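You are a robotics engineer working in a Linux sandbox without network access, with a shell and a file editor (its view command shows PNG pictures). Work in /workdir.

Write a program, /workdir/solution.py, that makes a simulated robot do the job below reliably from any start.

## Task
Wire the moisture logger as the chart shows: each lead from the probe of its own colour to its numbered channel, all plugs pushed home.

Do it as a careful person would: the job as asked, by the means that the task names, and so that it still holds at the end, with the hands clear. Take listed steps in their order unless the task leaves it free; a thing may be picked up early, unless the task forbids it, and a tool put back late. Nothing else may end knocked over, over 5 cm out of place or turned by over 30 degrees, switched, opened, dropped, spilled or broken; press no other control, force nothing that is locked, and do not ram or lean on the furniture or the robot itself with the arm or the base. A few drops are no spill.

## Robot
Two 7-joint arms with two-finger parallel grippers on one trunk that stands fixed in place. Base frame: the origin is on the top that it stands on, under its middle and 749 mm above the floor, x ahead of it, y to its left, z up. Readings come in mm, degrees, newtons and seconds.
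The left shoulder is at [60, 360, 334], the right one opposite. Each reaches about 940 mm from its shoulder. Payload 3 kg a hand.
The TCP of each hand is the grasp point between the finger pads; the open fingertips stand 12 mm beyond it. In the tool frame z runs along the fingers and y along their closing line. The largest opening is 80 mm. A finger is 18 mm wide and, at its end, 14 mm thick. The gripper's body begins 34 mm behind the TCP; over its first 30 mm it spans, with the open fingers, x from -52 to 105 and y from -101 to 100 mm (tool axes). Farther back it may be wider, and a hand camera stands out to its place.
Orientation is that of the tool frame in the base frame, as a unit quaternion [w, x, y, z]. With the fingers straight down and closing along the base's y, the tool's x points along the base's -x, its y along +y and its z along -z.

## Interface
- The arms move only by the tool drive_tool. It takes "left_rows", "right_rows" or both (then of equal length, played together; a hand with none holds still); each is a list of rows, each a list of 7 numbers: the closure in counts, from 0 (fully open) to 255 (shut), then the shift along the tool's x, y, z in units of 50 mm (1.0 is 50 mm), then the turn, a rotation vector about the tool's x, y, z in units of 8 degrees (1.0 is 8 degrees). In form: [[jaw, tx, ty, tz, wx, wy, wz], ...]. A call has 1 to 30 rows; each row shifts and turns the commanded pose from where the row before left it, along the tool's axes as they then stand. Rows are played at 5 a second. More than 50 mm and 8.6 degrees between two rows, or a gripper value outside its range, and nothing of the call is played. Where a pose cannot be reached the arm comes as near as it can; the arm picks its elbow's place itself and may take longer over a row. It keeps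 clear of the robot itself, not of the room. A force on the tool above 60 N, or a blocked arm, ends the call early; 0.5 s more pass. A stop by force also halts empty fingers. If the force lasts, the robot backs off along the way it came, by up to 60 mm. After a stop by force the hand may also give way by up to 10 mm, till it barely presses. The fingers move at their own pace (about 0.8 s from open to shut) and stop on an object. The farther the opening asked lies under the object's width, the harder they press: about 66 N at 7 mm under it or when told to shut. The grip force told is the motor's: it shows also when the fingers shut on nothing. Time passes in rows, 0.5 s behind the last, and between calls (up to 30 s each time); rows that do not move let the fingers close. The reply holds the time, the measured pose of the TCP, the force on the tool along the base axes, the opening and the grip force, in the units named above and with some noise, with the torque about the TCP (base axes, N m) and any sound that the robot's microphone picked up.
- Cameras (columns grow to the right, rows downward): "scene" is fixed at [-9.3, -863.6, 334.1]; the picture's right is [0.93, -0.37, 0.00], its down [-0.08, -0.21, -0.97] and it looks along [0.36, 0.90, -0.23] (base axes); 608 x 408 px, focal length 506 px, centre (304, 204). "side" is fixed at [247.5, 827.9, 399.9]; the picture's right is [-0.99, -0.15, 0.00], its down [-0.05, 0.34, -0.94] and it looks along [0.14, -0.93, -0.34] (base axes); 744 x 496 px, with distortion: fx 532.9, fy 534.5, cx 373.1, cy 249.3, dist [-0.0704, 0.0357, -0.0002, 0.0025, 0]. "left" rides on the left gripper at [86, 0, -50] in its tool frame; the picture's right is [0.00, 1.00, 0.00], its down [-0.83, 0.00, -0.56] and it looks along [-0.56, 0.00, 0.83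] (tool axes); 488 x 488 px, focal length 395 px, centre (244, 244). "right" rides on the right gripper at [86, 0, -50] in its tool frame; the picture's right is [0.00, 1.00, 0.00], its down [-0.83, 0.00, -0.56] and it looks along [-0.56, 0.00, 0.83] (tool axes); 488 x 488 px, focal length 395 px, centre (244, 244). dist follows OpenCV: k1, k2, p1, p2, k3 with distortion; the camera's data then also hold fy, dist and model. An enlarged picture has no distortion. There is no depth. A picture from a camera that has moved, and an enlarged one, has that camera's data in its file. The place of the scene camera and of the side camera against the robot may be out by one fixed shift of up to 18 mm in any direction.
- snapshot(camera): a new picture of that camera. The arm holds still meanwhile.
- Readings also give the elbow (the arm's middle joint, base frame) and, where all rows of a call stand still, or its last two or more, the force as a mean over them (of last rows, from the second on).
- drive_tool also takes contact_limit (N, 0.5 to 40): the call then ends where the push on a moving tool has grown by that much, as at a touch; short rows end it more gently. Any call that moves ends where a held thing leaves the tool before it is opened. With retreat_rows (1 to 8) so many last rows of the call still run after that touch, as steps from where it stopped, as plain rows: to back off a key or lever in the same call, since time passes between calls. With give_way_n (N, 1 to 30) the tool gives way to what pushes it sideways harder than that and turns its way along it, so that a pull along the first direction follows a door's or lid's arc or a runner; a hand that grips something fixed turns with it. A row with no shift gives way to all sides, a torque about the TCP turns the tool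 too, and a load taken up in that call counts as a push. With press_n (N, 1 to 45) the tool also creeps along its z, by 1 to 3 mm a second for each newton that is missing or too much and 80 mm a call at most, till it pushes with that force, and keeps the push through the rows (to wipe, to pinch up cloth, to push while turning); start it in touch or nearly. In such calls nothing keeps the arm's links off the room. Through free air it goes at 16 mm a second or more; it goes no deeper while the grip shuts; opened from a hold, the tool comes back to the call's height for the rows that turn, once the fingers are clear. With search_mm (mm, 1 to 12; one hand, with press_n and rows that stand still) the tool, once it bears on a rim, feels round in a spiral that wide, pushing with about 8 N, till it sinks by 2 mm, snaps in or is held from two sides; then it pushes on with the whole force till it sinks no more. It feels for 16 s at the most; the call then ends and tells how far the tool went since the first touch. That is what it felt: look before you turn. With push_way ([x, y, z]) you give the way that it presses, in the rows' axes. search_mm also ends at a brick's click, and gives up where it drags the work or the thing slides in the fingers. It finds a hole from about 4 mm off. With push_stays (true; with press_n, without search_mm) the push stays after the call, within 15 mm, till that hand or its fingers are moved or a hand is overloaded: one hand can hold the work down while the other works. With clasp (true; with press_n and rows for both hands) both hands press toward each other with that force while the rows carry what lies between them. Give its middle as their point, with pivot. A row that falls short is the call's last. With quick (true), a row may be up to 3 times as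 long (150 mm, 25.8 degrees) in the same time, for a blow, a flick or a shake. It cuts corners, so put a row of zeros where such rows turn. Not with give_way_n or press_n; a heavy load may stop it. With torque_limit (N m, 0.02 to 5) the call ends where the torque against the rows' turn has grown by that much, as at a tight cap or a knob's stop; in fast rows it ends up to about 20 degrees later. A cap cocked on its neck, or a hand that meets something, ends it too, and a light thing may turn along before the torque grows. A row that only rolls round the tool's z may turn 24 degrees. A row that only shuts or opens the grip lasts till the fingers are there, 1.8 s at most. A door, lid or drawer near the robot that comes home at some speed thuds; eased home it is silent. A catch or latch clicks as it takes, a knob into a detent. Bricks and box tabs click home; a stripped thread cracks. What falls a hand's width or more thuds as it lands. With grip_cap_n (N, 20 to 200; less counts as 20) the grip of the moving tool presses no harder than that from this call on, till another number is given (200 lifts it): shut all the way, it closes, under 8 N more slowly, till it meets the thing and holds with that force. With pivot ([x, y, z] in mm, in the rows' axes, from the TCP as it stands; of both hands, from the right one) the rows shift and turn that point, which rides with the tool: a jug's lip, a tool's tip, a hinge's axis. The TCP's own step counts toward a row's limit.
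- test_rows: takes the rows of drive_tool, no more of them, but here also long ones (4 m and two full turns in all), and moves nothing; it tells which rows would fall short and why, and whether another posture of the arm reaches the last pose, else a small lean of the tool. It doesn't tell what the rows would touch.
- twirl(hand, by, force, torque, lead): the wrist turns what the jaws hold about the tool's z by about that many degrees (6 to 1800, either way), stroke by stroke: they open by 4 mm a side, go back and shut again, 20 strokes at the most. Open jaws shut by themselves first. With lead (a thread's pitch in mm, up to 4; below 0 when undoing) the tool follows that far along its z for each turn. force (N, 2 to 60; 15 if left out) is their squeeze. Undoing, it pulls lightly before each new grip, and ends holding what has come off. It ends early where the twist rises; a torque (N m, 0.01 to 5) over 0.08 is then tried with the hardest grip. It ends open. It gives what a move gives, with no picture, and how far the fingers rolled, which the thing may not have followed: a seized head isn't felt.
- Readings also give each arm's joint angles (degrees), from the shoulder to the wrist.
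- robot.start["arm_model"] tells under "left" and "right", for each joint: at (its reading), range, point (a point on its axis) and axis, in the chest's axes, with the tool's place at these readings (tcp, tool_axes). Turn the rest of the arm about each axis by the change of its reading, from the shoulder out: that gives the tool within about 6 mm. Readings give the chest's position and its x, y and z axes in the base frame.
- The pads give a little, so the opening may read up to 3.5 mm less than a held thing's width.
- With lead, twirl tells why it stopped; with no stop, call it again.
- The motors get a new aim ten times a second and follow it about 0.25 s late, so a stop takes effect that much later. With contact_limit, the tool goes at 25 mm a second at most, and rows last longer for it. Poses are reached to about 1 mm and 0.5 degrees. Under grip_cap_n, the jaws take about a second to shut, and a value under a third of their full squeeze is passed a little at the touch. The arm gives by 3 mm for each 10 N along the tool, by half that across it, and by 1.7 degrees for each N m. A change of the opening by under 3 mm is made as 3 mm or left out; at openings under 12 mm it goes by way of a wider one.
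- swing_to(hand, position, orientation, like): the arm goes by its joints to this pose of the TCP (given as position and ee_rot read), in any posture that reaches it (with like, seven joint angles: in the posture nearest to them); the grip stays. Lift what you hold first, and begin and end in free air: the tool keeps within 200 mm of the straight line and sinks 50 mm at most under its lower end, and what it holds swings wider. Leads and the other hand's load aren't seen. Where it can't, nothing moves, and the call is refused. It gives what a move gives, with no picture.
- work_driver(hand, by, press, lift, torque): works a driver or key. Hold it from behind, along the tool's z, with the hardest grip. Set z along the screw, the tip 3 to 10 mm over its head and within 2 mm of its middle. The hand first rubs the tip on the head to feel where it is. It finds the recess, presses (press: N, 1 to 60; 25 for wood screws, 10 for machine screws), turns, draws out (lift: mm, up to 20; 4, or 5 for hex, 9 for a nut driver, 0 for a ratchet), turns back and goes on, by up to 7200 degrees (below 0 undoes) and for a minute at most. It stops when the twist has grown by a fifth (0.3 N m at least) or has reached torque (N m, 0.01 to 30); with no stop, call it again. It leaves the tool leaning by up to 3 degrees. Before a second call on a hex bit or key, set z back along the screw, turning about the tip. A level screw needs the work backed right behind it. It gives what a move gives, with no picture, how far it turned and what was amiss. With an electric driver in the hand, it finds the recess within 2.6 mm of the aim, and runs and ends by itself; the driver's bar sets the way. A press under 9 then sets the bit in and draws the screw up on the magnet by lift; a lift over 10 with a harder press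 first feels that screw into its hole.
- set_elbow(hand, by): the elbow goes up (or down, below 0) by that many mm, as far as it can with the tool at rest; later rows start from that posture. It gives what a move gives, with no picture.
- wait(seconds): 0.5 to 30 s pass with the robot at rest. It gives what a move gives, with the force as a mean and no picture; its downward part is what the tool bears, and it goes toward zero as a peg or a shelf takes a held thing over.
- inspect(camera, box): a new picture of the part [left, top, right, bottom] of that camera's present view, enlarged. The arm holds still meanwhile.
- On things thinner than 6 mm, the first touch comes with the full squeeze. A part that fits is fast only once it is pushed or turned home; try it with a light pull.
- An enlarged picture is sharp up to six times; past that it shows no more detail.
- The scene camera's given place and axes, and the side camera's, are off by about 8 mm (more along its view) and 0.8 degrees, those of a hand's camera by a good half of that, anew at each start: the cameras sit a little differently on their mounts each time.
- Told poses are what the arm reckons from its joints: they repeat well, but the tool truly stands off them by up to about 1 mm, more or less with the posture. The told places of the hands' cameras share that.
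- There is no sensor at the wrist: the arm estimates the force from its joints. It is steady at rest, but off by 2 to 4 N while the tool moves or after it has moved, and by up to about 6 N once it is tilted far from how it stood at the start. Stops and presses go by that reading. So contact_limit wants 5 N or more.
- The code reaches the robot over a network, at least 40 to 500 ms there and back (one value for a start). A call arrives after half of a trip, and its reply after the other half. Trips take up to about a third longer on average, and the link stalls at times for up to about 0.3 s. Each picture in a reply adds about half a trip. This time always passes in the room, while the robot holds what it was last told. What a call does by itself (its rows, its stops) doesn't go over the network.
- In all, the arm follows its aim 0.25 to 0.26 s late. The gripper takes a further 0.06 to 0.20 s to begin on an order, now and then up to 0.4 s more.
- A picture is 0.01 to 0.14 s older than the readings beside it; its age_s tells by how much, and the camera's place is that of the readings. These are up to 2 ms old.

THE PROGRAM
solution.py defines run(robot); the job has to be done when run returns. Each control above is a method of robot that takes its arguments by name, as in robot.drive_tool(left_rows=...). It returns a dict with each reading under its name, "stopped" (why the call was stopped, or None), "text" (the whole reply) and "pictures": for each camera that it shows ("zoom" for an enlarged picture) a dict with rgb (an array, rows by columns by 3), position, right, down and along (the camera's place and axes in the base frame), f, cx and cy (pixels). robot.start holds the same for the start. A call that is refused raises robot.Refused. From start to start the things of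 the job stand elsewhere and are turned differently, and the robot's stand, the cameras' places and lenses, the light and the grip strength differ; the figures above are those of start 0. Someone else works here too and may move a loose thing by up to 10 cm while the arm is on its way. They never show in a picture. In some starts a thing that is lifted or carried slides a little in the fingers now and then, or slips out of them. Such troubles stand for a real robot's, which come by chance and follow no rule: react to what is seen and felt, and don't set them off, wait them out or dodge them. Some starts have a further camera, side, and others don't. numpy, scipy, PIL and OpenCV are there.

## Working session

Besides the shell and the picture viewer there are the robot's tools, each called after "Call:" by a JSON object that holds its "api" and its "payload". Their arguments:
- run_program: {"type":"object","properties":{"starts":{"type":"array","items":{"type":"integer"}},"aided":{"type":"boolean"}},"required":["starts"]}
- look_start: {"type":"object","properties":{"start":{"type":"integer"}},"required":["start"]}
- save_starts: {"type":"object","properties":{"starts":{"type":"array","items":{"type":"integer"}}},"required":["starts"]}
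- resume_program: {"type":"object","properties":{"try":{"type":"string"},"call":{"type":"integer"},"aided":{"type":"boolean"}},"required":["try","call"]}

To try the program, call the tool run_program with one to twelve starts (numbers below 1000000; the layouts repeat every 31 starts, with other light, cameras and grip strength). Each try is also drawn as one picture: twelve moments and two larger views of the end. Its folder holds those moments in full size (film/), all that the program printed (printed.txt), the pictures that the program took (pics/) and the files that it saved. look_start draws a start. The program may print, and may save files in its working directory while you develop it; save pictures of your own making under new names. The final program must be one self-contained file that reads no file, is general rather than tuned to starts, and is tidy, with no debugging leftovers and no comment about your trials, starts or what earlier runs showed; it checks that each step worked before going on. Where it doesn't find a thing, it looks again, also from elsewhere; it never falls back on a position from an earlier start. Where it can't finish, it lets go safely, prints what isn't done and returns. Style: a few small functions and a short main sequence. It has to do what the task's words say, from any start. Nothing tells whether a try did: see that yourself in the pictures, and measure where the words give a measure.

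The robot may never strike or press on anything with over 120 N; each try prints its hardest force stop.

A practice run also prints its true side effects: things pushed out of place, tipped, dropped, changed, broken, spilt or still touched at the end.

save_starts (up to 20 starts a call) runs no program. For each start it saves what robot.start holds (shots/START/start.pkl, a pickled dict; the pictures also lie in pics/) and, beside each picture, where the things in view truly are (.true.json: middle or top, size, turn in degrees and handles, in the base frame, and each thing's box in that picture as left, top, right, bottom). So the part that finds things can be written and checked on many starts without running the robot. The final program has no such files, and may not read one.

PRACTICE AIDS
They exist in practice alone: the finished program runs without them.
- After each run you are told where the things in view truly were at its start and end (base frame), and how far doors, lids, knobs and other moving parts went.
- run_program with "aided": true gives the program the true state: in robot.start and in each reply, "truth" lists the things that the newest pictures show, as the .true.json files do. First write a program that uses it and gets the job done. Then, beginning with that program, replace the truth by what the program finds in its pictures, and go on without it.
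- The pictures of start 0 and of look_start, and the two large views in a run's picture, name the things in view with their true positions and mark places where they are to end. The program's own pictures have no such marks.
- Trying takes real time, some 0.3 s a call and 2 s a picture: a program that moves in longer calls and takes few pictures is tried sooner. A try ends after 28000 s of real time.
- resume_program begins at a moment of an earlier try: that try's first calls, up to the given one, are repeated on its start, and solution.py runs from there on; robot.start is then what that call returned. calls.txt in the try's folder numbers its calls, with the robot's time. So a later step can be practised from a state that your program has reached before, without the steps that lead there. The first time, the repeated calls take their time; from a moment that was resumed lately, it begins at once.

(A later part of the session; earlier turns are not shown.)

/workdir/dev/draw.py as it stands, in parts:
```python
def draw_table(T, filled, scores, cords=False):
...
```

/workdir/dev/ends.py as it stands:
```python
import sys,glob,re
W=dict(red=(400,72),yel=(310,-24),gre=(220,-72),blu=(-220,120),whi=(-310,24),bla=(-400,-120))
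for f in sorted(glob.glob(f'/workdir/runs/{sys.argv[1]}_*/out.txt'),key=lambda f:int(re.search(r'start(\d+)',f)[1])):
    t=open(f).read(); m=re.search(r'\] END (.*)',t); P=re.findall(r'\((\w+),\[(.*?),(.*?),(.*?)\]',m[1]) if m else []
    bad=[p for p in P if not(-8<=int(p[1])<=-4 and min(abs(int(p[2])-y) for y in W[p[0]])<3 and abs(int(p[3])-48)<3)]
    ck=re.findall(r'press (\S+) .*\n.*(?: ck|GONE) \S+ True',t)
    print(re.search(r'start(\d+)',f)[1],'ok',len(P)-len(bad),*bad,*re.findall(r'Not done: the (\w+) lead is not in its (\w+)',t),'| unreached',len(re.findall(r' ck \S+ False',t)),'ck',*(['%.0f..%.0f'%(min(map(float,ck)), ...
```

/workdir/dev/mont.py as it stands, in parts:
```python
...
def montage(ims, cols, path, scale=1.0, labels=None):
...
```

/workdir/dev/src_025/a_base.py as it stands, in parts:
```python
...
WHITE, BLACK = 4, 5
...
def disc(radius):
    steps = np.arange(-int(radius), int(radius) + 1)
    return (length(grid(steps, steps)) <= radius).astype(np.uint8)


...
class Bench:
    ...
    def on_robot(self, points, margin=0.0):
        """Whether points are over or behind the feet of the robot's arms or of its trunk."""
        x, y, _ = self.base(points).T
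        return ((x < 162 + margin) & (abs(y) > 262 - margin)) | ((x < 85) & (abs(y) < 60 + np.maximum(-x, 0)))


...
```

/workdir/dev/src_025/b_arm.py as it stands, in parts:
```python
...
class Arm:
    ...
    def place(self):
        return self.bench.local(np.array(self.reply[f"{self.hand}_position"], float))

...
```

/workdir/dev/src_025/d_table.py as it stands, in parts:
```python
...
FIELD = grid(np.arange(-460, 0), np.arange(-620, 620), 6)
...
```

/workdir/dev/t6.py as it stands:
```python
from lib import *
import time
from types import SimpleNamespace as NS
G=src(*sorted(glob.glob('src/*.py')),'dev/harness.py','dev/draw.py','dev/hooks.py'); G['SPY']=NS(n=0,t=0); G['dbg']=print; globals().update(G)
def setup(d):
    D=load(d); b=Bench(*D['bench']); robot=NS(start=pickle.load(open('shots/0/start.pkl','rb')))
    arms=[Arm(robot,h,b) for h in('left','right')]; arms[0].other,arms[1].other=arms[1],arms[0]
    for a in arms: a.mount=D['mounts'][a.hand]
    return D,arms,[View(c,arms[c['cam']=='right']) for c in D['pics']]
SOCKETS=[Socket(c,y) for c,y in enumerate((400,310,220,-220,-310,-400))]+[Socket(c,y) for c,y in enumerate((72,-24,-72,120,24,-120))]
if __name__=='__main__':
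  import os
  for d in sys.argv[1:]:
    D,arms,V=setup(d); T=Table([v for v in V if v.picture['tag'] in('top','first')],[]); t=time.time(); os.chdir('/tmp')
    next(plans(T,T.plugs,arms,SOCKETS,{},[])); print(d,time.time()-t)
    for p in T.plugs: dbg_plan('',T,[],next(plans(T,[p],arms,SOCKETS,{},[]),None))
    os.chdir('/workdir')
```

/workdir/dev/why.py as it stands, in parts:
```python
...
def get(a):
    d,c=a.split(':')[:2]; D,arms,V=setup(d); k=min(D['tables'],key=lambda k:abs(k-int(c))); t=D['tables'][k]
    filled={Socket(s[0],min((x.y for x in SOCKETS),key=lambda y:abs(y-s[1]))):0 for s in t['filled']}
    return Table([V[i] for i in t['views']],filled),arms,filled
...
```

View /workdir/v/a.png

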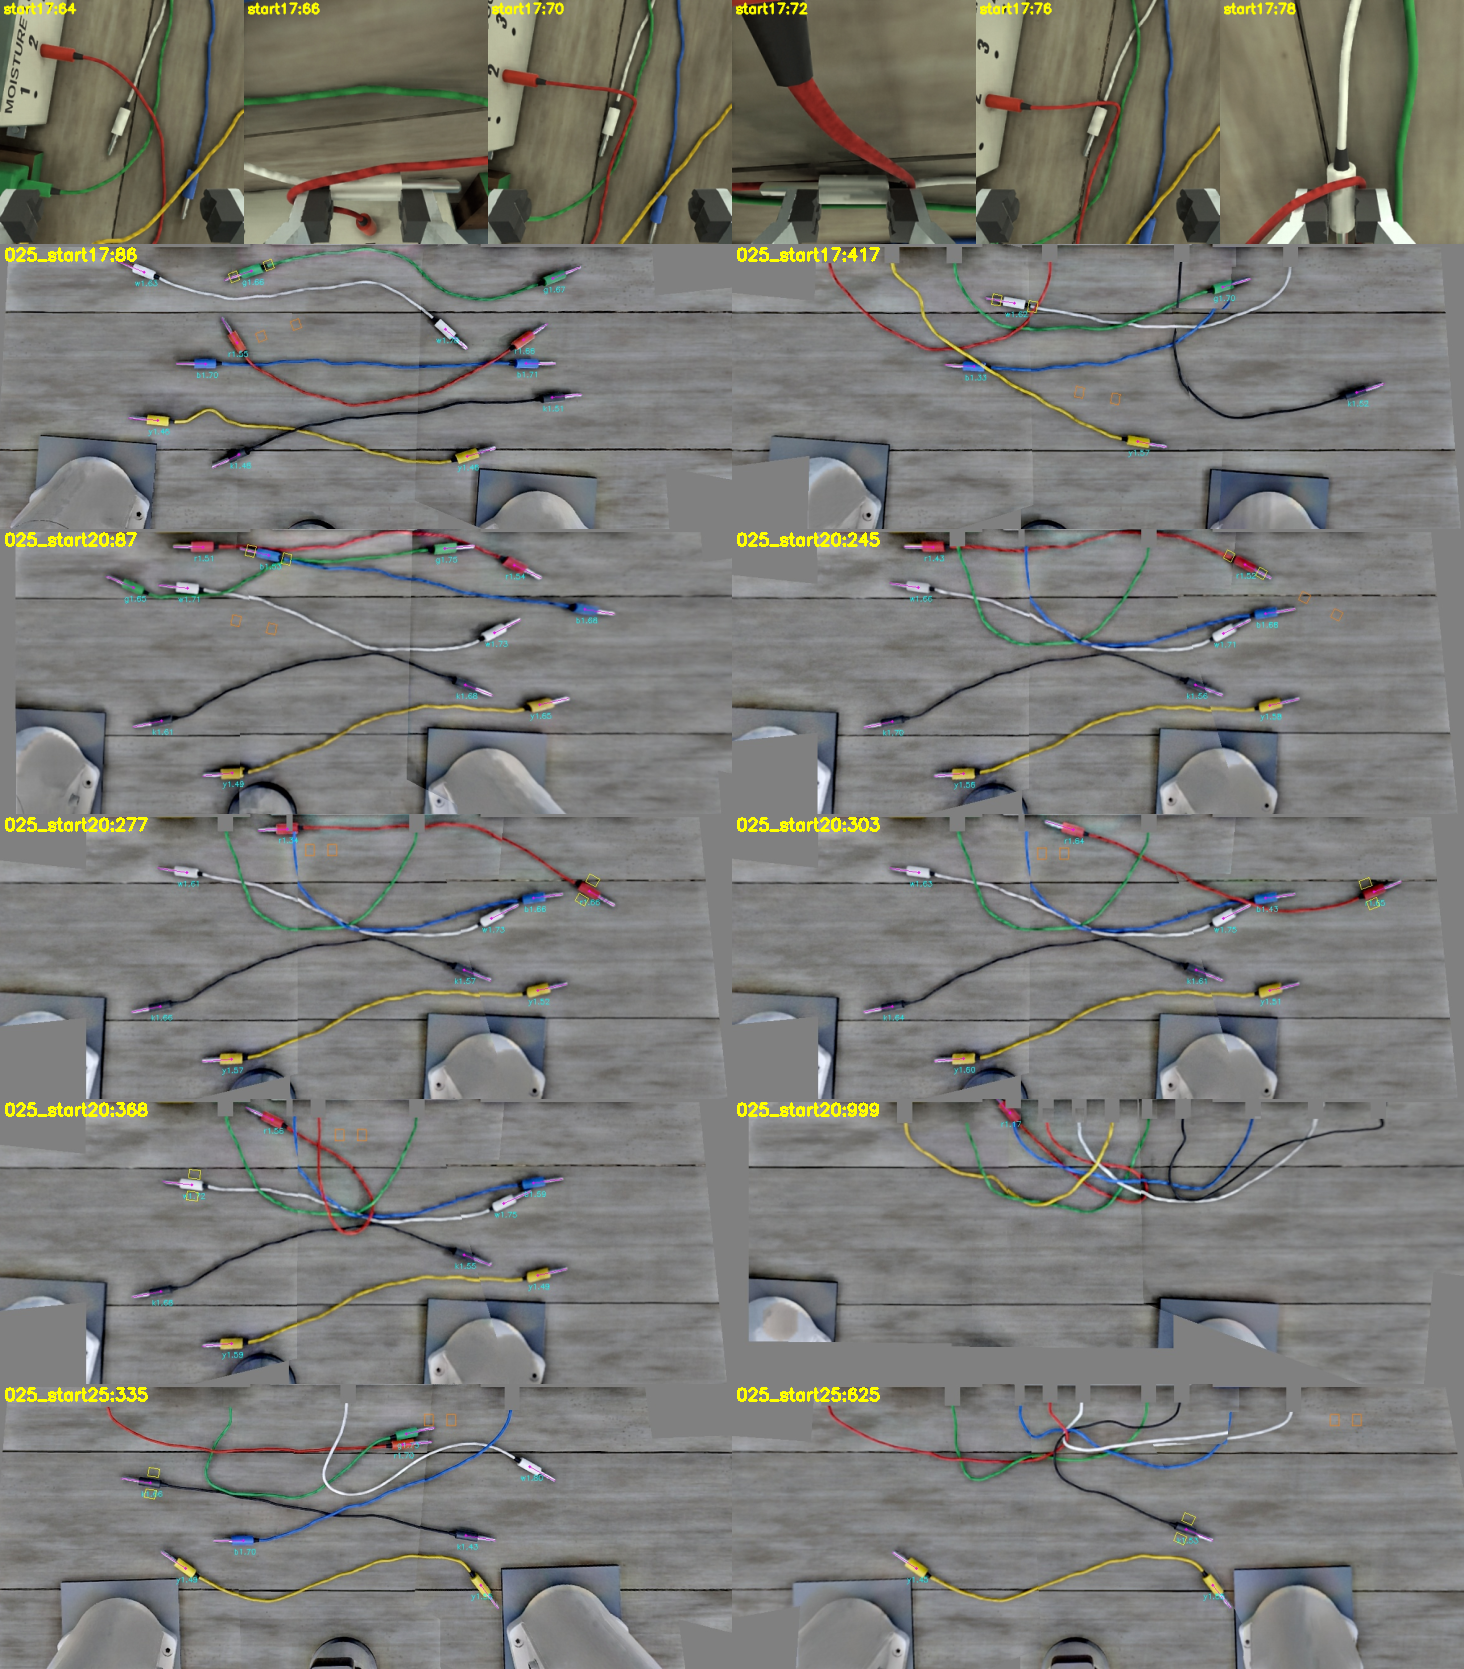

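```bash
cd /workdir
cat > dev/over.py <<'EOF'
from why import *
ims=[];lab=[]
for d in sorted(glob.glob('runs/02[35]_*')):
    T,arms,filled=get(d+':0'); L=(T.layers>0.5).astype(np.float32); L[BLACK]=T.leads[BLACK]; o=[]
    L*=~arms[0].bench.on_robot(FIELD.reshape(-1,3),10).reshape(FIELD.shape[:2])*(FIELD[...,0]<-8)
    im=draw_table(T,filled,[])
    for a in range(6):
        gap=cv2.morphologyEx(L[a],cv2.MORPH_BLACKHAT,disc(8))
        for b in range(6):
            m=gap*cv2.erode(L[b],disc(1))
            if b!=a and m.sum()>1:
                o.append('%s/%s%d'%('rygbwk'[b],'rygbwk'[a],m.sum())); im[cv2.dilate(m,disc(9))[::-1,::-1]>cv2.dilate(m,disc(7))[::-1,::-1]]=(255,0,255)
    print(d[-7:],len(T.plugs),*o,'| zone',sum(p.place[0]>-185 for p in T.plugs)); ims.append(im[:400,170:-170]); lab.append(d[-7:]+' '+' '.join(o))
montage(ims[:12],3,'v/a.png',0.7,lab[:12])
EOF
python3 dev/over.py
```

```text
_start0 12 g/k680 b/k387 w/k43 | zone 7
_start1 12 y/w14 g/w6 y/k27 g/k57 b/k549 w/k130 | zone 7
start10 12 g/w30 g/k88 b/k429 w/k63 | zone 8
start11 12 g/k257 b/k805 w/k127 | zone 9
start12 12 w/r6 y/w9 b/w3 k/w19 y/k18 g/k795 b/k803 w/k65 | zone 6
start13 12 g/k236 b/k308 w/k11 | zone 6
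_start2 12 g/k213 b/k296 | zone 6
_start4 12 g/k608 b/k864 w/k97 | zone 5
_start6 12 b/w5 g/k125 b/k680 w/k100 | zone 7
_start7 12 y/w9 g/k474 b/k409 w/k27 | zone 7
_start8 12 g/k676 b/k803 w/k173 | zone 6
_start9 12 g/k141 b/k586 w/k86 | zone 9
start14 12 k/y3 y/w2 y/k287 g/k777 b/k718 w/k143 | zone 7
start15 12 y/k2 g/k306 b/k945 w/k57 | zone 6
start16 12 k/y6 g/k207 b/k16 w/k3 | zone 7
start17 12 k/y9 r/b4 r/w3 y/w15 k/w5 r/k63 g/k305 b/k565 w/k52 | zone 6
start18 12 k/w32 r/k48 y/k19 g/k726 b/k496 w/k152 | zone 7
start19 12 y/k10 g/k392 b/k592 w/k147 | zone 6
start20 12 r/w7 y/w18 k/w28 g/k25 b/k908 w/k114 | zone 8
start21 12 b/k178 w/k53 | zone 6
start22 12 k/w102 g/k160 b/k530 w/k49 | zone 6
start23 12 y/w11 k/w17 r/k20 g/k180 b/k173 w/k3 | zone 7
start24 12 k/y8 y/k177 g/k334 b/k416 w/k8 | zone 7
start25 12 k/y2 y/w2 g/w33 k/w8 r/k60 g/k442 b/k492 w/k124 | zone 8
```

View /workdir/v/a.png

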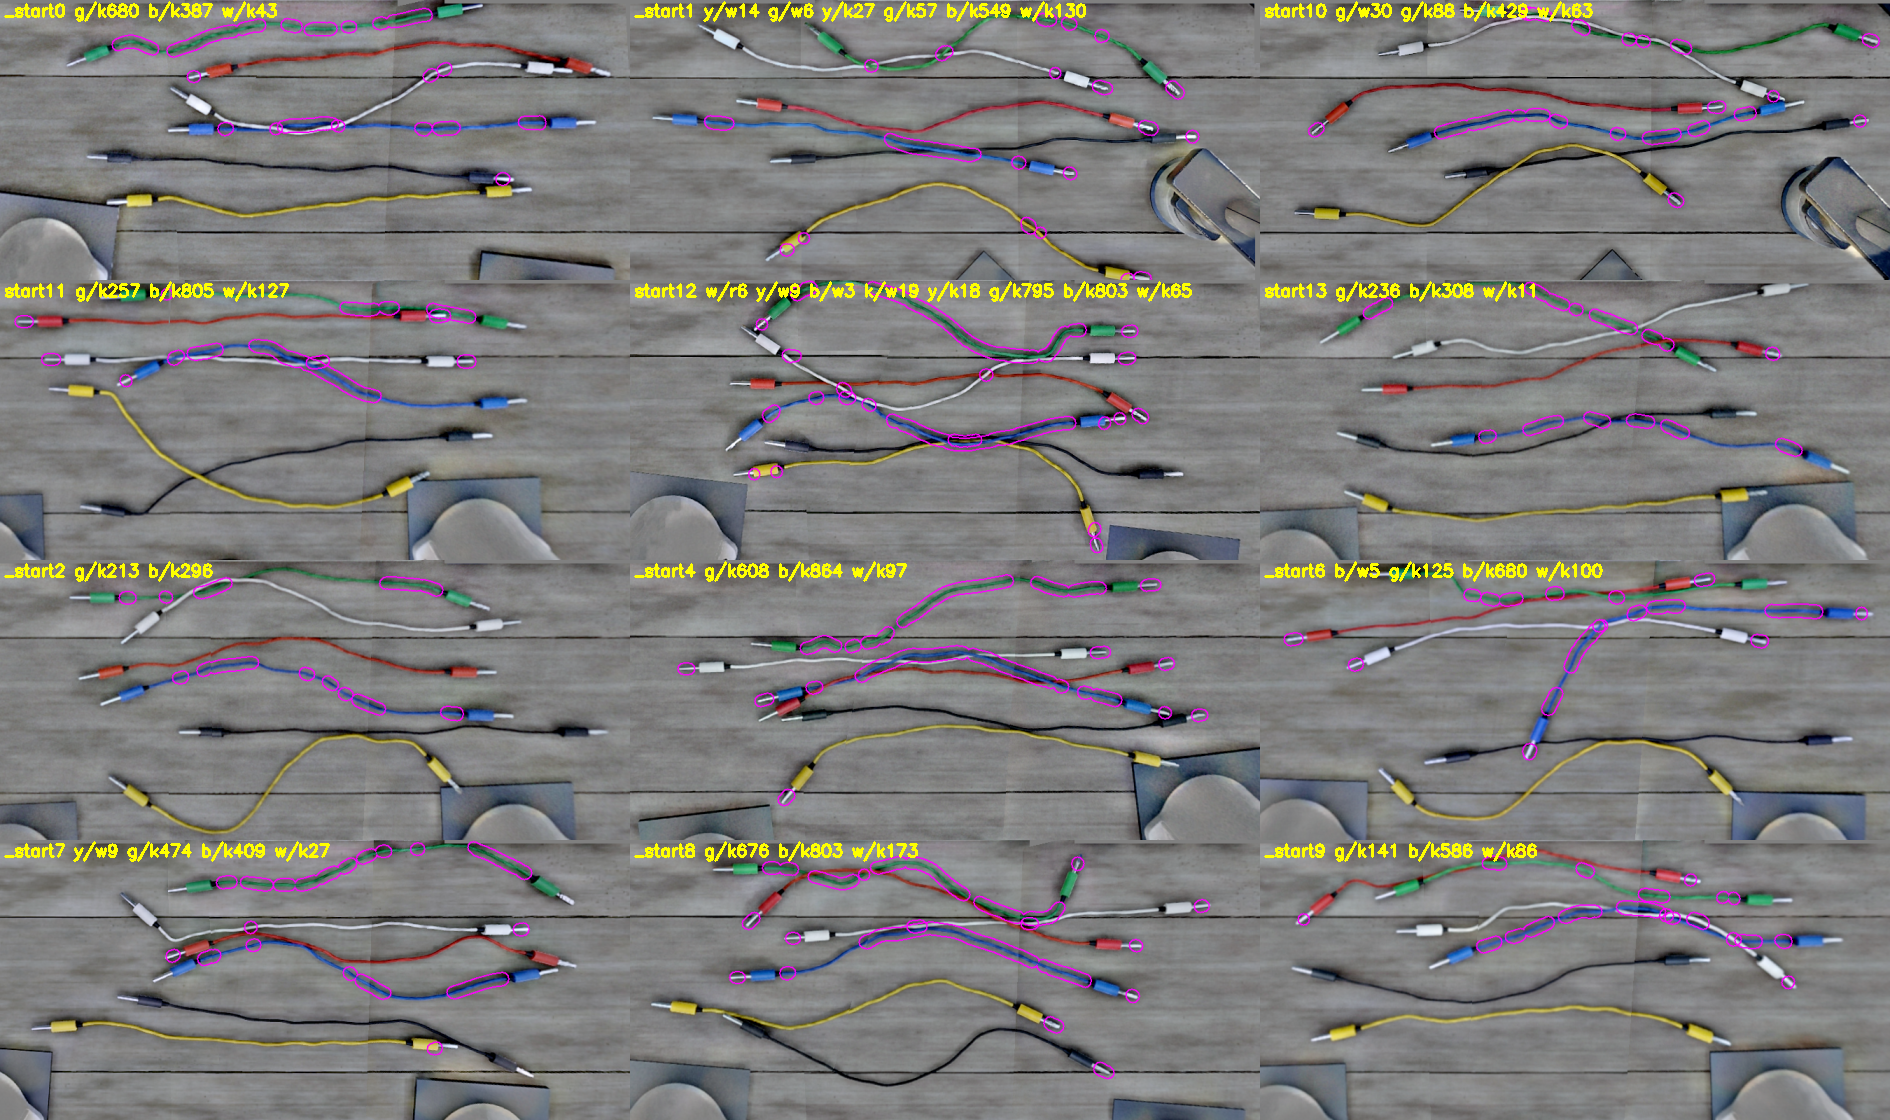

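```bash
cd /workdir && wc -l src/* && cat src/a_base.py src/b_arm.py
```

```text
  115 src/a_base.py
  167 src/b_arm.py
  145 src/c_rig.py
  137 src/d_table.py
  204 src/e_plan.py
  193 src/f_act.py
  961 total
"""Wire the moisture logger: every lead from the probe of its colour to the channel on the chart.

Lengths are in mm and angles in degrees. Places are in the bench frame unless they are called base.
"""
import itertools
from collections import namedtuple

import cv2
import numpy as np
from scipy import ndimage
from scipy.optimize import least_squares, linear_sum_assignment
from scipy.spatial.transform import Rotation

COLOURS = ("red", "yellow", "green", "blue", "white", "black")
WHITE, BLACK = 4, 5
# The log of each colour's red, green and blue against the table's.
TINTS = np.array([[0.3, -0.55, -0.5], [0.35, 0.25, -0.7], [-0.65, 0.2, -0.25],
                  [-0.7, -0.2, 0.4], [0.45, 0.55, 0.6], [-0.8, -0.7, -0.6]])
UP = np.array([0.0, 0.0, 1.0])
FLAT = np.array([1.0, 1.0, 0.0])

SOCKET_HEIGHT = 48.0
CHANNEL_PLACES = 120.0 - 48.0 * np.arange(6)
BARREL_HALF = 17.0
PIN_LENGTH = 30.0
SLEEVE_PLACE = -44.5
RUN_UP = 39.0
CORD_LENGTH = 460.0

CAMERA_PLACE = np.array([86.4, 0.0, -50.5])
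CAMERA_WAY = np.array([-0.5625, 0.0, 0.8268])
LOOK_DOWN = -34.0
CARRY_HEIGHT = 92.0
TRAVEL_HEIGHT = 340.0


# ---------------------------------------------------------------- geometry

def heading(yaw):
    yaw = np.radians(yaw)
    return np.stack([np.cos(yaw), np.sin(yaw), 0 * yaw], -1)


def yaw_of(way):
    return np.degrees(np.arctan2(way[..., 1], way[..., 0]))


def wrap(angle, low=-180.0):
    return (angle - low) % 360.0 + low


def length(way):
    return np.linalg.norm(way, axis=-1)


def grid(*ranges):
    return np.stack(np.meshgrid(*ranges, indexing="ij"), -1).squeeze().astype(float)


def disc(radius):
    steps = np.arange(-int(radius), int(radius) + 1)
    return (length(grid(steps, steps)) <= radius).astype(np.uint8)


def tool_axes(yaw, lean=0.0, flip=0.0):
    """Fingers down, leaning to point toward yaw. The camera is behind them, or ahead with a flip of 180."""
    return Rotation.from_euler("ZYZ", [yaw, 180.0 - lean, flip], degrees=True).as_matrix()


class Bench:
    """The work's frame: on the table under the middle of the logger's face, x into it, y to the left."""

    def __init__(self, origin=(0, 0, 0), yaw=0.0):
        self.set(origin, yaw)

    def set(self, origin, yaw):
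        self.origin, self.yaw = np.array(origin, float), yaw
        self.axes = np.array([heading(yaw), heading(yaw + 90), UP])

    def base(self, points):
        return self.origin + points @ self.axes

    def local(self, points):
        return (points - self.origin) @ self.axes.T

    def on_robot(self, points, margin=0.0):
        """Whether points are over or behind the feet of the robot's arms or of its trunk."""
        x, y, _ = self.base(points).T
        return ((x < 162 + margin) & (abs(y) > 262 - margin)) | ((x < 85) & (abs(y) < 60 + np.maximum(-x, 0)))


class View:
    """A hand camera's picture. The arm's mount is the camera's shift and turn from its told place."""

    def __init__(self, picture, arm):
        self.picture, self.arm, self.rgb = picture, arm, picture["rgb"]

    def camera(self):
        axes = np.array([self.picture[way] for way in ("right", "down", "along")]).T
        turn = Rotation.from_rotvec(self.arm.mount[3:], degrees=True).as_matrix()
        place = self.picture["position"] + axes @ self.arm.mount[:3]
        return self.arm.bench.local(place), self.arm.bench.axes @ axes @ turn

    def project(self, points):
        place, axes = self.camera()
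        seen = (points - place) @ axes
        centre = np.array([self.picture["cx"], self.picture["cy"]]) - 0.5
        return seen[..., :2] / np.maximum(seen[..., 2:], 1.0) * self.picture["f"] + centre

    def sample(self, points):
        """The colours at a grid of points; NaN outside the picture and behind the open fingers."""
        image = self.rgb.astype(np.float32)
        image[-160:, :145] = image[-160:, -145:] = np.nan
        pixels = np.clip(self.project(points), -9, 9999).astype(np.float32)
        return cv2.remap(image, pixels, None, cv2.INTER_LINEAR, borderValue=(np.nan,) * 3)


# ---------------------------------------------------------------- arms

class Arm:
    """One arm with its hand and camera. A pose is a place and the tool's axes as columns."""

    def __init__(self, robot, hand, bench):
        self.robot, self.hand, self.bench = robot, hand, bench
        self.side = 1 if hand == "left" else -1
        self.reply = robot.start
        self.mount = np.zeros(6)
        self.opening = 80.0
        self.parked = self.snapped = False
        self.other = None

    @property
    def shoulder(self):
        start = self.robot.start
        return self.bench.local(np.add(start["arm_model"][self.hand]["point"][0], start["chest position"]))

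    @property
    def place(self):
        return self.bench.local(np.array(self.reply[f"{self.hand}_position"], float))

    @property
    def axes(self):
        return self.bench.axes @ Rotation.from_quat(np.roll(self.reply[f"{self.hand}_ee_rot"], -1)).as_matrix()

    @property
    def force(self):
        return self.bench.axes @ self.reply[f"{self.hand}_ft_force"]

    def holds(self, grip):
        return grip.widths[0] < self.reply[f"{self.hand}_grip_width"] < grip.widths[1]

    def posture(self, places, axes):
        """About how far the wrist is from the shoulder at poses, and how the last joint stands."""
        x, y, z = np.einsum("...i,...ij->j...", places - 207 * axes[..., 2] - self.shoulder, axes)
        return np.hypot(np.hypot(x, y) - 88, z), wrap(-self.side * np.degrees(np.arctan2(y, -x)), -225)

    def strain(self, *poses):
        """0 where the arm goes through these poses with ease, over 1 where it can't."""
        places, axes = map(np.array, zip(*poses))
        stretch, roll = self.posture(places, axes)
        to_arm = length((places - 120 * axes[..., 2] - self.other.shoulder) * FLAT).min()
        to_trunk = length(self.bench.base(places - 60 * axes[..., 2]) * FLAT).min()
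        return max(0, (360 - stretch.min()) / 165, (stretch.max() - 620) / 85, (280 - to_arm) / 85,
                   (200 - to_trunk) / 55, (abs(roll + 45).max() - 115) / 44, 2 * (abs(np.diff(roll)) > 180).any())

    def rows(self, poses, step, turn_step=8.0):
        rows, place, axes = [], self.place, self.axes
        for goal, goal_axes in poses:
            turn = Rotation.from_matrix(axes.T @ goal_axes).as_rotvec(degrees=True)
            count = int(max(length(goal - place) / step, length(turn) / turn_step)) + 1
            for k in range(count):
                now = axes @ Rotation.from_rotvec(turn * k / count, degrees=True).as_matrix()
                rows.append([*((goal - place) @ now / count / 50), *(turn / count / 8)])
            place, axes = goal, goal_axes
        return rows

    def command(self, rows):
        return {f"{self.hand}_rows": [[255 * (1 - self.opening / 80), *map(float, row)] for row in rows]}

    def drive(self, rows, **options):
        self.reply = self.robot.drive_tool(**self.command(rows), **options)
        self.snapped |= "snap" in self.reply["text"]
        return not self.reply["stopped"] and "out of reach" not in self.reply["text"]

    def move(self, *poses, step=45.0, **options):
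        """Go through the poses in straight lines; tell whether the hand got to the last."""
        rows = self.rows(poses, step)
        return all(self.drive(rows[first:first + 30], **options) for first in range(0, len(rows), 30))

    def can_move(self, *poses):
        return "every row is in reach" in self.robot.test_rows(**self.command(self.rows(poses, 400, 90)))["text"]

    def set_fingers(self, opening, **options):
        self.opening = opening
        self.drive([np.zeros(6)], **options)

    def rise(self, **options):
        """Go up to the height from which swings clear the work; if need be slowly, or off to one side."""
        outward = heading(yaw_of(self.place - self.shoulder))
        for step, shift in ((45, 0), (15, 0), (15, 60), (15, -60)):
            if self.place[2] < TRAVEL_HEIGHT - 30:
                above = self.place + max(0, 130 - self.place[2]) * UP
                high = self.overhead(above + shift * outward)
                self.move((above + shift * outward / 2, self.axes), (high, self.axes), step=step, **options)
        return self.place[2] > 200

    def overhead(self, place):
        """The nearest place at the travel height that is within easy reach and clear of the other arm."""
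        for arm, least, most in ((self.other, 320, np.inf), (self, 310, 640)):
            way = (place - arm.shoulder) * FLAT
            place = place - way + way * np.clip(length(way), least, most) / length(way)
        return place + max(0, TRAVEL_HEIGHT - place[2]) * UP

    def swing_once(self, place, axes):
        bearing = wrap(yaw_of(place - self.shoulder) + self.bench.yaw)
        like = np.array([-self.side * bearing, 0, 0, 130, 0, 60, self.posture(place, axes)[1]])
        turn = np.roll(Rotation.from_matrix(self.bench.axes.T @ axes).as_quat(), 1)
        try:
            self.reply = self.robot.swing_to(hand=self.hand, position=self.bench.base(place).tolist(),
                                             orientation=turn.tolist(), like=like.tolist())
        except self.robot.Refused:
            return False
        return length(self.place - place) < 10

    def swing(self, place, axes):
        """Go by the joints, elbow up, to a pose high over the place; in two steps where one won't do."""
        self.parked = False
        if not self.rise():
            return False
        place = self.overhead(place)
        if self.swing_once(place, axes):
            return True
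        halfway = self.overhead((self.place + place + self.shoulder) / 3 + 40 * UP)
        return self.swing_once(halfway, tool_axes(yaw_of(halfway - self.shoulder))) and self.swing_once(place, axes)

    def park(self):
        """Hold the hand up high, over the other arm's way and well off the wall behind the logger."""
        if not self.parked:
            yaw = -self.side * np.degrees(np.arccos(np.clip((-60 - self.shoulder[0]) / 330, -1, 1)))
            self.swing(self.shoulder + 330 * heading(yaw) + 390 * UP, tool_axes(yaw))
            self.parked = True

    def approach(self, place, axes):
        self.other.park()
        return self.swing(place, axes)

    def viewpoint(self, target, distance, yaw, lean):
        """A pose within easy reach at which the camera has the target in the middle of its picture."""
        axes = tool_axes(yaw, lean)
        sight = axes @ (CAMERA_PLACE + distance * CAMERA_WAY)
        place = self.overhead(target - sight) * FLAT + (target - sight) * UP
        return place, Rotation.align_vectors([target - place], [sight])[0].as_matrix() @ axes

    def look_from(self, place, axes):
        """A picture from this pose, or from as near to it as the arm gets."""
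        if self.swing(place, axes) and length(place - self.place) > 30:
            self.move((place, axes))
        self.set_fingers(80.0)
        return View(self.robot.snapshot(camera=self.hand)["pictures"][self.hand], self)

    def look(self, *aim):
        self.other.park()
        return self.look_from(*self.viewpoint(*aim))


def look_down(arm, target):
    """A close picture from straight over the target, by this arm if it gets there with ease."""
    options = []
    for looker, yaw in itertools.product((arm, arm.other), range(0, 360, 20)):
        axes = tool_axes(yaw, LOOK_DOWN)
        pose = target - axes @ (CAMERA_PLACE + 240 * CAMERA_WAY), axes
        if (pose[0] - 207 * axes[:, 2])[0] < 0:
            strain = looker.strain(pose, (looker.overhead(pose[0]), axes))
            options.append((strain + 0.6 * (looker is not arm) + abs(looker.posture(*pose)[1] + 45) / 900, looker, pose))
    _, looker, pose = min(options, key=lambda option: option[0])
    looker.other.park()
    return looker.look_from(*pose)


def look_with_either(arm, *aim):
    """A picture by this arm, unless only the other one gets to the viewpoint."""
    return min(arm, arm.other, key=lambda arm: max(0.9, arm.strain(arm.viewpoint(*aim)))).look(*aim)
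```

```bash
cd /workdir && cat src/e_plan.py
```

```text
# ---------------------------------------------------------------- choosing a grip

Grip = namedtuple("Grip", "turns skew leans shifts tips opening widths squeeze minds_cords cost")
FIRM = Grip([0], 0, [0, -16, 8, 16], [-3, -8, 4], 0.0, 21, (11, 14.5), 200, 1, 0)
BY_SIDES = Grip([0, 180], 18, [0, 16, 34], [0, -9, 9], 0.0, 23, (10, 15), 40, 0.6, 2)
BY_ENDS = Grip([90, -90], 18, [0, 18, 34], [0, -6], 9.5, 45, (29, 38), 40, 0, 2.5)
BY_CORD = Grip([0], 0, [0], [0], 0.0, 15, (1.5, 6), 20, 1, 3)
TRAILING = 100.0  # A plug that is farther than this from the fingers trails behind them.
MIDDLE = np.array([-210.0, 0.0, 6.0])

Hold = namedtuple("Hold", "cost arm plug grip behind place yaw lean flip")
HAND_BODY = np.vstack([part.reshape(-1, 3) for part in (
    *(grid([-x, x], np.linspace(-101, 101, 15), z) for x, z in ((21, -34), (27, -50), (32, -90))),
    *(grid(x, [-18, 0, 18], z) for x, z in ((-52, -45), (-42, -45), (-32, -45), (50, -60), (74, -56), (95, -44), (113, -58))))])


def is_clear(pose, opening, arm, filled):
    """Whether the hand keeps off the table, the logger, the probes, the robot and the plugs that are in."""
    fingers = np.vstack([grid([-9, 9], np.linspace(-1, 1, 5) * (opening / 2 + 14), 12),
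                         grid([-13, 13], np.linspace(-1, 1, 5) * (opening / 2 + 20), -25)]).reshape(-1, 3)
    points = pose[0] + np.vstack([HAND_BODY, fingers]) @ pose[1].T
    x, y, z = points.T
    plugged = (x > -65) & (abs(y[:, None] - [socket.y for socket in filled]) < 11).any(1)
    top = np.select([(x > -3) & (abs(y) < 155), (x > -3) & (abs(y) < 435), plugged, (x > -6) & (abs(y) < 435)],
                    [105.5, 71, 56, 35], -9)
    on_robot = arm.bench.on_robot(points) & (z < 35) | (length((points - arm.other.shoulder) * FLAT) < 95)
    return (z > top).all() and z[:len(HAND_BODY)].min() > 13 and not on_robot.any()


def pose_of(hold):
    return hold.place, tool_axes(hold.yaw, hold.lean, hold.flip)


def raised(pose, height):
    return pose[0] * FLAT + height * UP, pose[1]


def shifted(pose, x=0.0, z=0.0):
    return pose[0] + [x, 0, z], pose[1]


def turning(turn, roll=0.0):
    return Rotation.from_euler("zx", [turn, roll], degrees=True).as_matrix()


def route(hold, goal, turn, roll=0.0):
    """The hand's poses from a hold to a goal.

    It backs the pin out from under what may lie on it, and stays low, off the logger and off the robot.
    """
    back = hold.place - 45 * heading(hold.yaw if hold.grip is BY_CORD else hold.plug.yaw) + 16 * UP
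    back[0] = min(back[0], max(hold.place[0], -125))
    bow = np.linspace(*np.minimum([back, goal], [-125, np.inf, 0]), 5)
    for centre, radius in ((hold.arm.shoulder, 390), (hold.arm.bench.local(np.zeros(3)), 180)):
        ways = (bow - centre) * FLAT
        bow = np.minimum(bow + ways * np.maximum(0, radius / length(ways) - 1)[:, None], [-65, np.inf, 0])
    places = [hold.place, back, *(np.vstack([back, bow, goal]) * FLAT + CARRY_HEIGHT * UP), goal]
    return [(place, turning(turn * share, roll * share) @ pose_of(hold)[1])
            for place, share in zip(places, np.clip(np.arange(-3, 7) / 4, 0, 1))]


def crowding(obstacles, grip, place, yaw):
    """0 where no lead is under or between the fingers but the one they want, 1 or more where they have no room."""
    other_plugs, other_leads, leads = obstacles
    under = patch(range(-10, 11, 2), np.arange(grip.widths[1] / 2 + 3, grip.opening / 2 + 15))
    between = patch(range(-5, 6) if grip is BY_ENDS else range(-10, 11), np.arange(max(2, grip.widths[0] / 2)))
    cords = read_map(leads, place, yaw, under) / 0.04
    return (read_map(other_plugs, place, yaw, under) / 0.03 + read_map(other_leads, place, yaw, between) / 0.06
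            + min(cords, grip.minds_cords))


def holds(table, plug, arms, filled):
    """All the ways to take hold of a plug, or of its cord, that have room and are in reach."""
    spots = [(grip, 0, plug.place, plug.yaw) for grip in (FIRM, BY_SIDES, BY_ENDS)]
    obstacles = table.obstacles(plug.colour)
    for grip, behind, spot, way in spots + [(BY_CORD, *spot) for spot in table.trace_cord(plug)]:
        for turn, skew, shift in itertools.product(grip.turns, {0, grip.skew}, grip.shifts):
            skew = np.clip(wrap(-2 * (way + turn)) / 2, -skew, skew)
            yaw = way + turn + skew
            place = (spot + shift * heading(yaw)) * FLAT
            crowd = crowding(obstacles, grip, place, yaw)
            if crowd >= 1:
                continue
            cost = grip.cost + 1.5 * crowd + behind / 90 + abs(skew) / 14 + abs(shift - grip.shifts[0]) / 12
            for arm, lean, flip in itertools.product(arms, grip.leans, (0, 180)):
                axes = tool_axes(yaw, lean, flip)
                pose = place + (grip.tips + abs(axes[2]) @ [9, 0, 12]) * UP, axes
                strain = arm.strain(pose)
                if strain < 1 and is_clear(pose, grip.opening, arm, filled):
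                    yield Hold(cost + strain + abs(lean) / 80, arm, plug, grip, behind, pose[0], yaw, lean, flip)


def staleness(hold, tries):
    """Grows with every earlier try at the same plug, the more the more it was like this one."""
    return sum(0.4 + (length(old.place - hold.place) < 35) * (1.2 + 3 * (old.arm is hold.arm and old.flip == hold.flip))
               for old in tries if old.grip is hold.grip and old.plug.socket == hold.plug.socket)


def turn_home(plug):
    """The turn that points a plug at the logger without curling its cord."""
    return -wrap(plug.yaw, -90 if plug.is_left else -270)


def roll_at(socket, arms):
    """How far the hand rolls about the plug, to keep off an arm's foot that stands beside the socket."""
    return sum(37 * arm.side for arm in arms if length(arm.shoulder * FLAT - [0, socket.y, 0]) < 215)


def route_to_socket(hold):
    """The hand's poses until the pin stands just before its socket."""
    turn, place = turn_home(hold.plug), np.array([-BARREL_HALF - RUN_UP, hold.plug.socket.y, SOCKET_HEIGHT - 1])
    roll = roll_at(hold.plug.socket, (hold.arm, hold.arm.other))
    return route(hold, place + turning(turn, roll) @ (hold.place - hold.plug.place), turn, roll)


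def is_workable(hold, poses, filled):
    if hold.grip is FIRM:
        poses = [*poses, shifted(poses[-1], x=RUN_UP)]
    return (hold.arm.strain(*poses) < 1
            and all(is_clear(pose, hold.grip.opening, hold.arm, filled) for pose in poses[:0:-1]))


def is_handy(plug, arms, filled):
    """Whether a plug that lay so could go straight into its socket."""
    for lean, flip, arm in itertools.product(FIRM.leans, (0, 180), arms):
        hold = Hold(0, arm, plug, FIRM, 0, plug.place - 3 * heading(plug.yaw) + 8 * UP, plug.yaw, lean, flip)
        if (arm.strain(pose_of(hold)) < 0.6 and is_clear(shifted(pose_of(hold), x=15), FIRM.opening, arm, filled)
                and is_workable(hold, route_to_socket(hold), filled)):
            return True
    return False


def resting_places(table, plug, trailing, arms, filled):
    """The plug as it might be laid down, the best first: where it lies handy, or else nearer to the middle."""
    spots = grid(np.arange(-335, -120, 15), np.arange(-440, 441, 20), 6).reshape(-1, 3)
    spots = spots[length(spots - plug.place) > 45]
    options = []
    for share in [0] if trailing else [0, 0.5, 1]:
        turn = np.clip(share * turn_home(plug), -95, 95)
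        yaws = yaw_of(plug.place - spots) if trailing else np.full(len(spots), plug.yaw + turn)
        costs = 250 * table.tightness(plug.colour, spots, yaws) + length(spots - plug.place) + abs(spots[:, 1]) / 4
        options += zip(costs + abs(abs(turn_home(plug) - turn) - 90), spots, yaws)
    laid = [plug._replace(place=spot, yaw=yaw) for _, spot, yaw in sorted(options, key=lambda option: option[0])]
    handy = (rest for rest in laid if is_handy(rest, arms, filled))
    central = (rest for rest in laid if length(rest.place - MIDDLE) < length(plug.place - MIDDLE) - 100)
    return [*itertools.islice(handy, 200), *itertools.islice(central, 100)]


def route_to_rest(hold, rests, filled):
    """The hand's poses that leave the plug in the first of the resting places that it gets to, or None."""
    wired = [[SLEEVE_PLACE, socket.y, 0] for socket in filled if socket.colour == hold.plug.colour]
    if hold.grip is BY_CORD and any(length(hold.place - end) < 150 for end in wired):
        return None
    for rest in rests:
        if hold.behind > TRAILING:
            turn = wrap(rest.yaw - hold.yaw)
            goal = rest.place * FLAT - hold.behind * heading(rest.yaw) + hold.place * UP
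        else:
            turn = rest.yaw - hold.plug.yaw
            goal = rest.place + turning(turn) @ (hold.place - hold.plug.place)
        if abs(turn) < 100 and all(150 < length(goal - end) < CORD_LENGTH - hold.behind - 30 for end in wired):
            poses = route(hold, goal, turn)
            if is_workable(hold, poses, filled):
                return poses
    return None


def with_socket(plug, plugs, sockets, filled):
    """A lead's left end goes into the left one of its sockets, so that its cord makes no loop."""
    pair = sorted(socket for socket in sockets if socket.colour == plug.colour)
    mates = [mate for mate in plugs if mate.colour == plug.colour and mate is not plug]
    is_left = plug.place[1] > mates[0].place[1] if mates else plug.yaw > 0
    socket = (max if is_left else min)(socket for socket in pair if socket not in filled)
    return plug._replace(socket=socket, is_left=socket == pair[1])


def delay(plug, plugs, filled):
    """How well a plug can wait. Those near the logger go first, before wired leads hang over them."""
    ends = [socket.y for socket in (*filled, plug.socket) if socket.colour == plug.colour]
    covered = [other for other in plugs if other.colour != plug.colour
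               and other.place[0] > -40 - 75 * len(ends) and min(ends) - 50 < other.place[1] < max(ends) + 50]
    return min(-plug.place[0], 220) / 33 + 1.5 * (len(ends) == 1 and ends[0] in CHANNEL_PLACES) + 3 * len(covered)


def plans(table, plugs, arms, sockets, filled, tries):
    """Holds with their routes, the best first. A cramped socket goes before its neighbour."""
    cramped = [socket.y for socket in sockets if socket not in filled and roll_at(socket, arms)]
    options, rests = [], {}
    for plug in (with_socket(plug, table.plugs, sockets, filled) for plug in plugs):
        if not any(0 < abs(y - plug.socket.y) < 100 for y in cramped):
            for hold in holds(table, plug, arms, filled):
                cost = hold.arm.strain(*route_to_socket(hold)) if hold.grip is FIRM else 0.3
                cost -= 3 * (hold.grip is FIRM and any(last.plug.socket == plug.socket for last in tries[-1:]))
                cost += delay(plug, table.plugs, filled) + staleness(hold, tries) + 0.3 * hold.arm.parked
                options.append((hold.cost + cost, hold))
    for _, hold in sorted(options, key=lambda option: option[0]):
        kind = hold.plug.socket, hold.behind > TRAILING
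        if hold.grip is not FIRM and kind not in rests:
            rests[kind] = resting_places(table, hold.plug, kind[1], arms, filled)
        poses = route_to_socket(hold) if hold.grip is FIRM else route_to_rest(hold, rests[kind], filled)
        if poses and is_workable(hold, poses, filled):
            yield hold, poses
```

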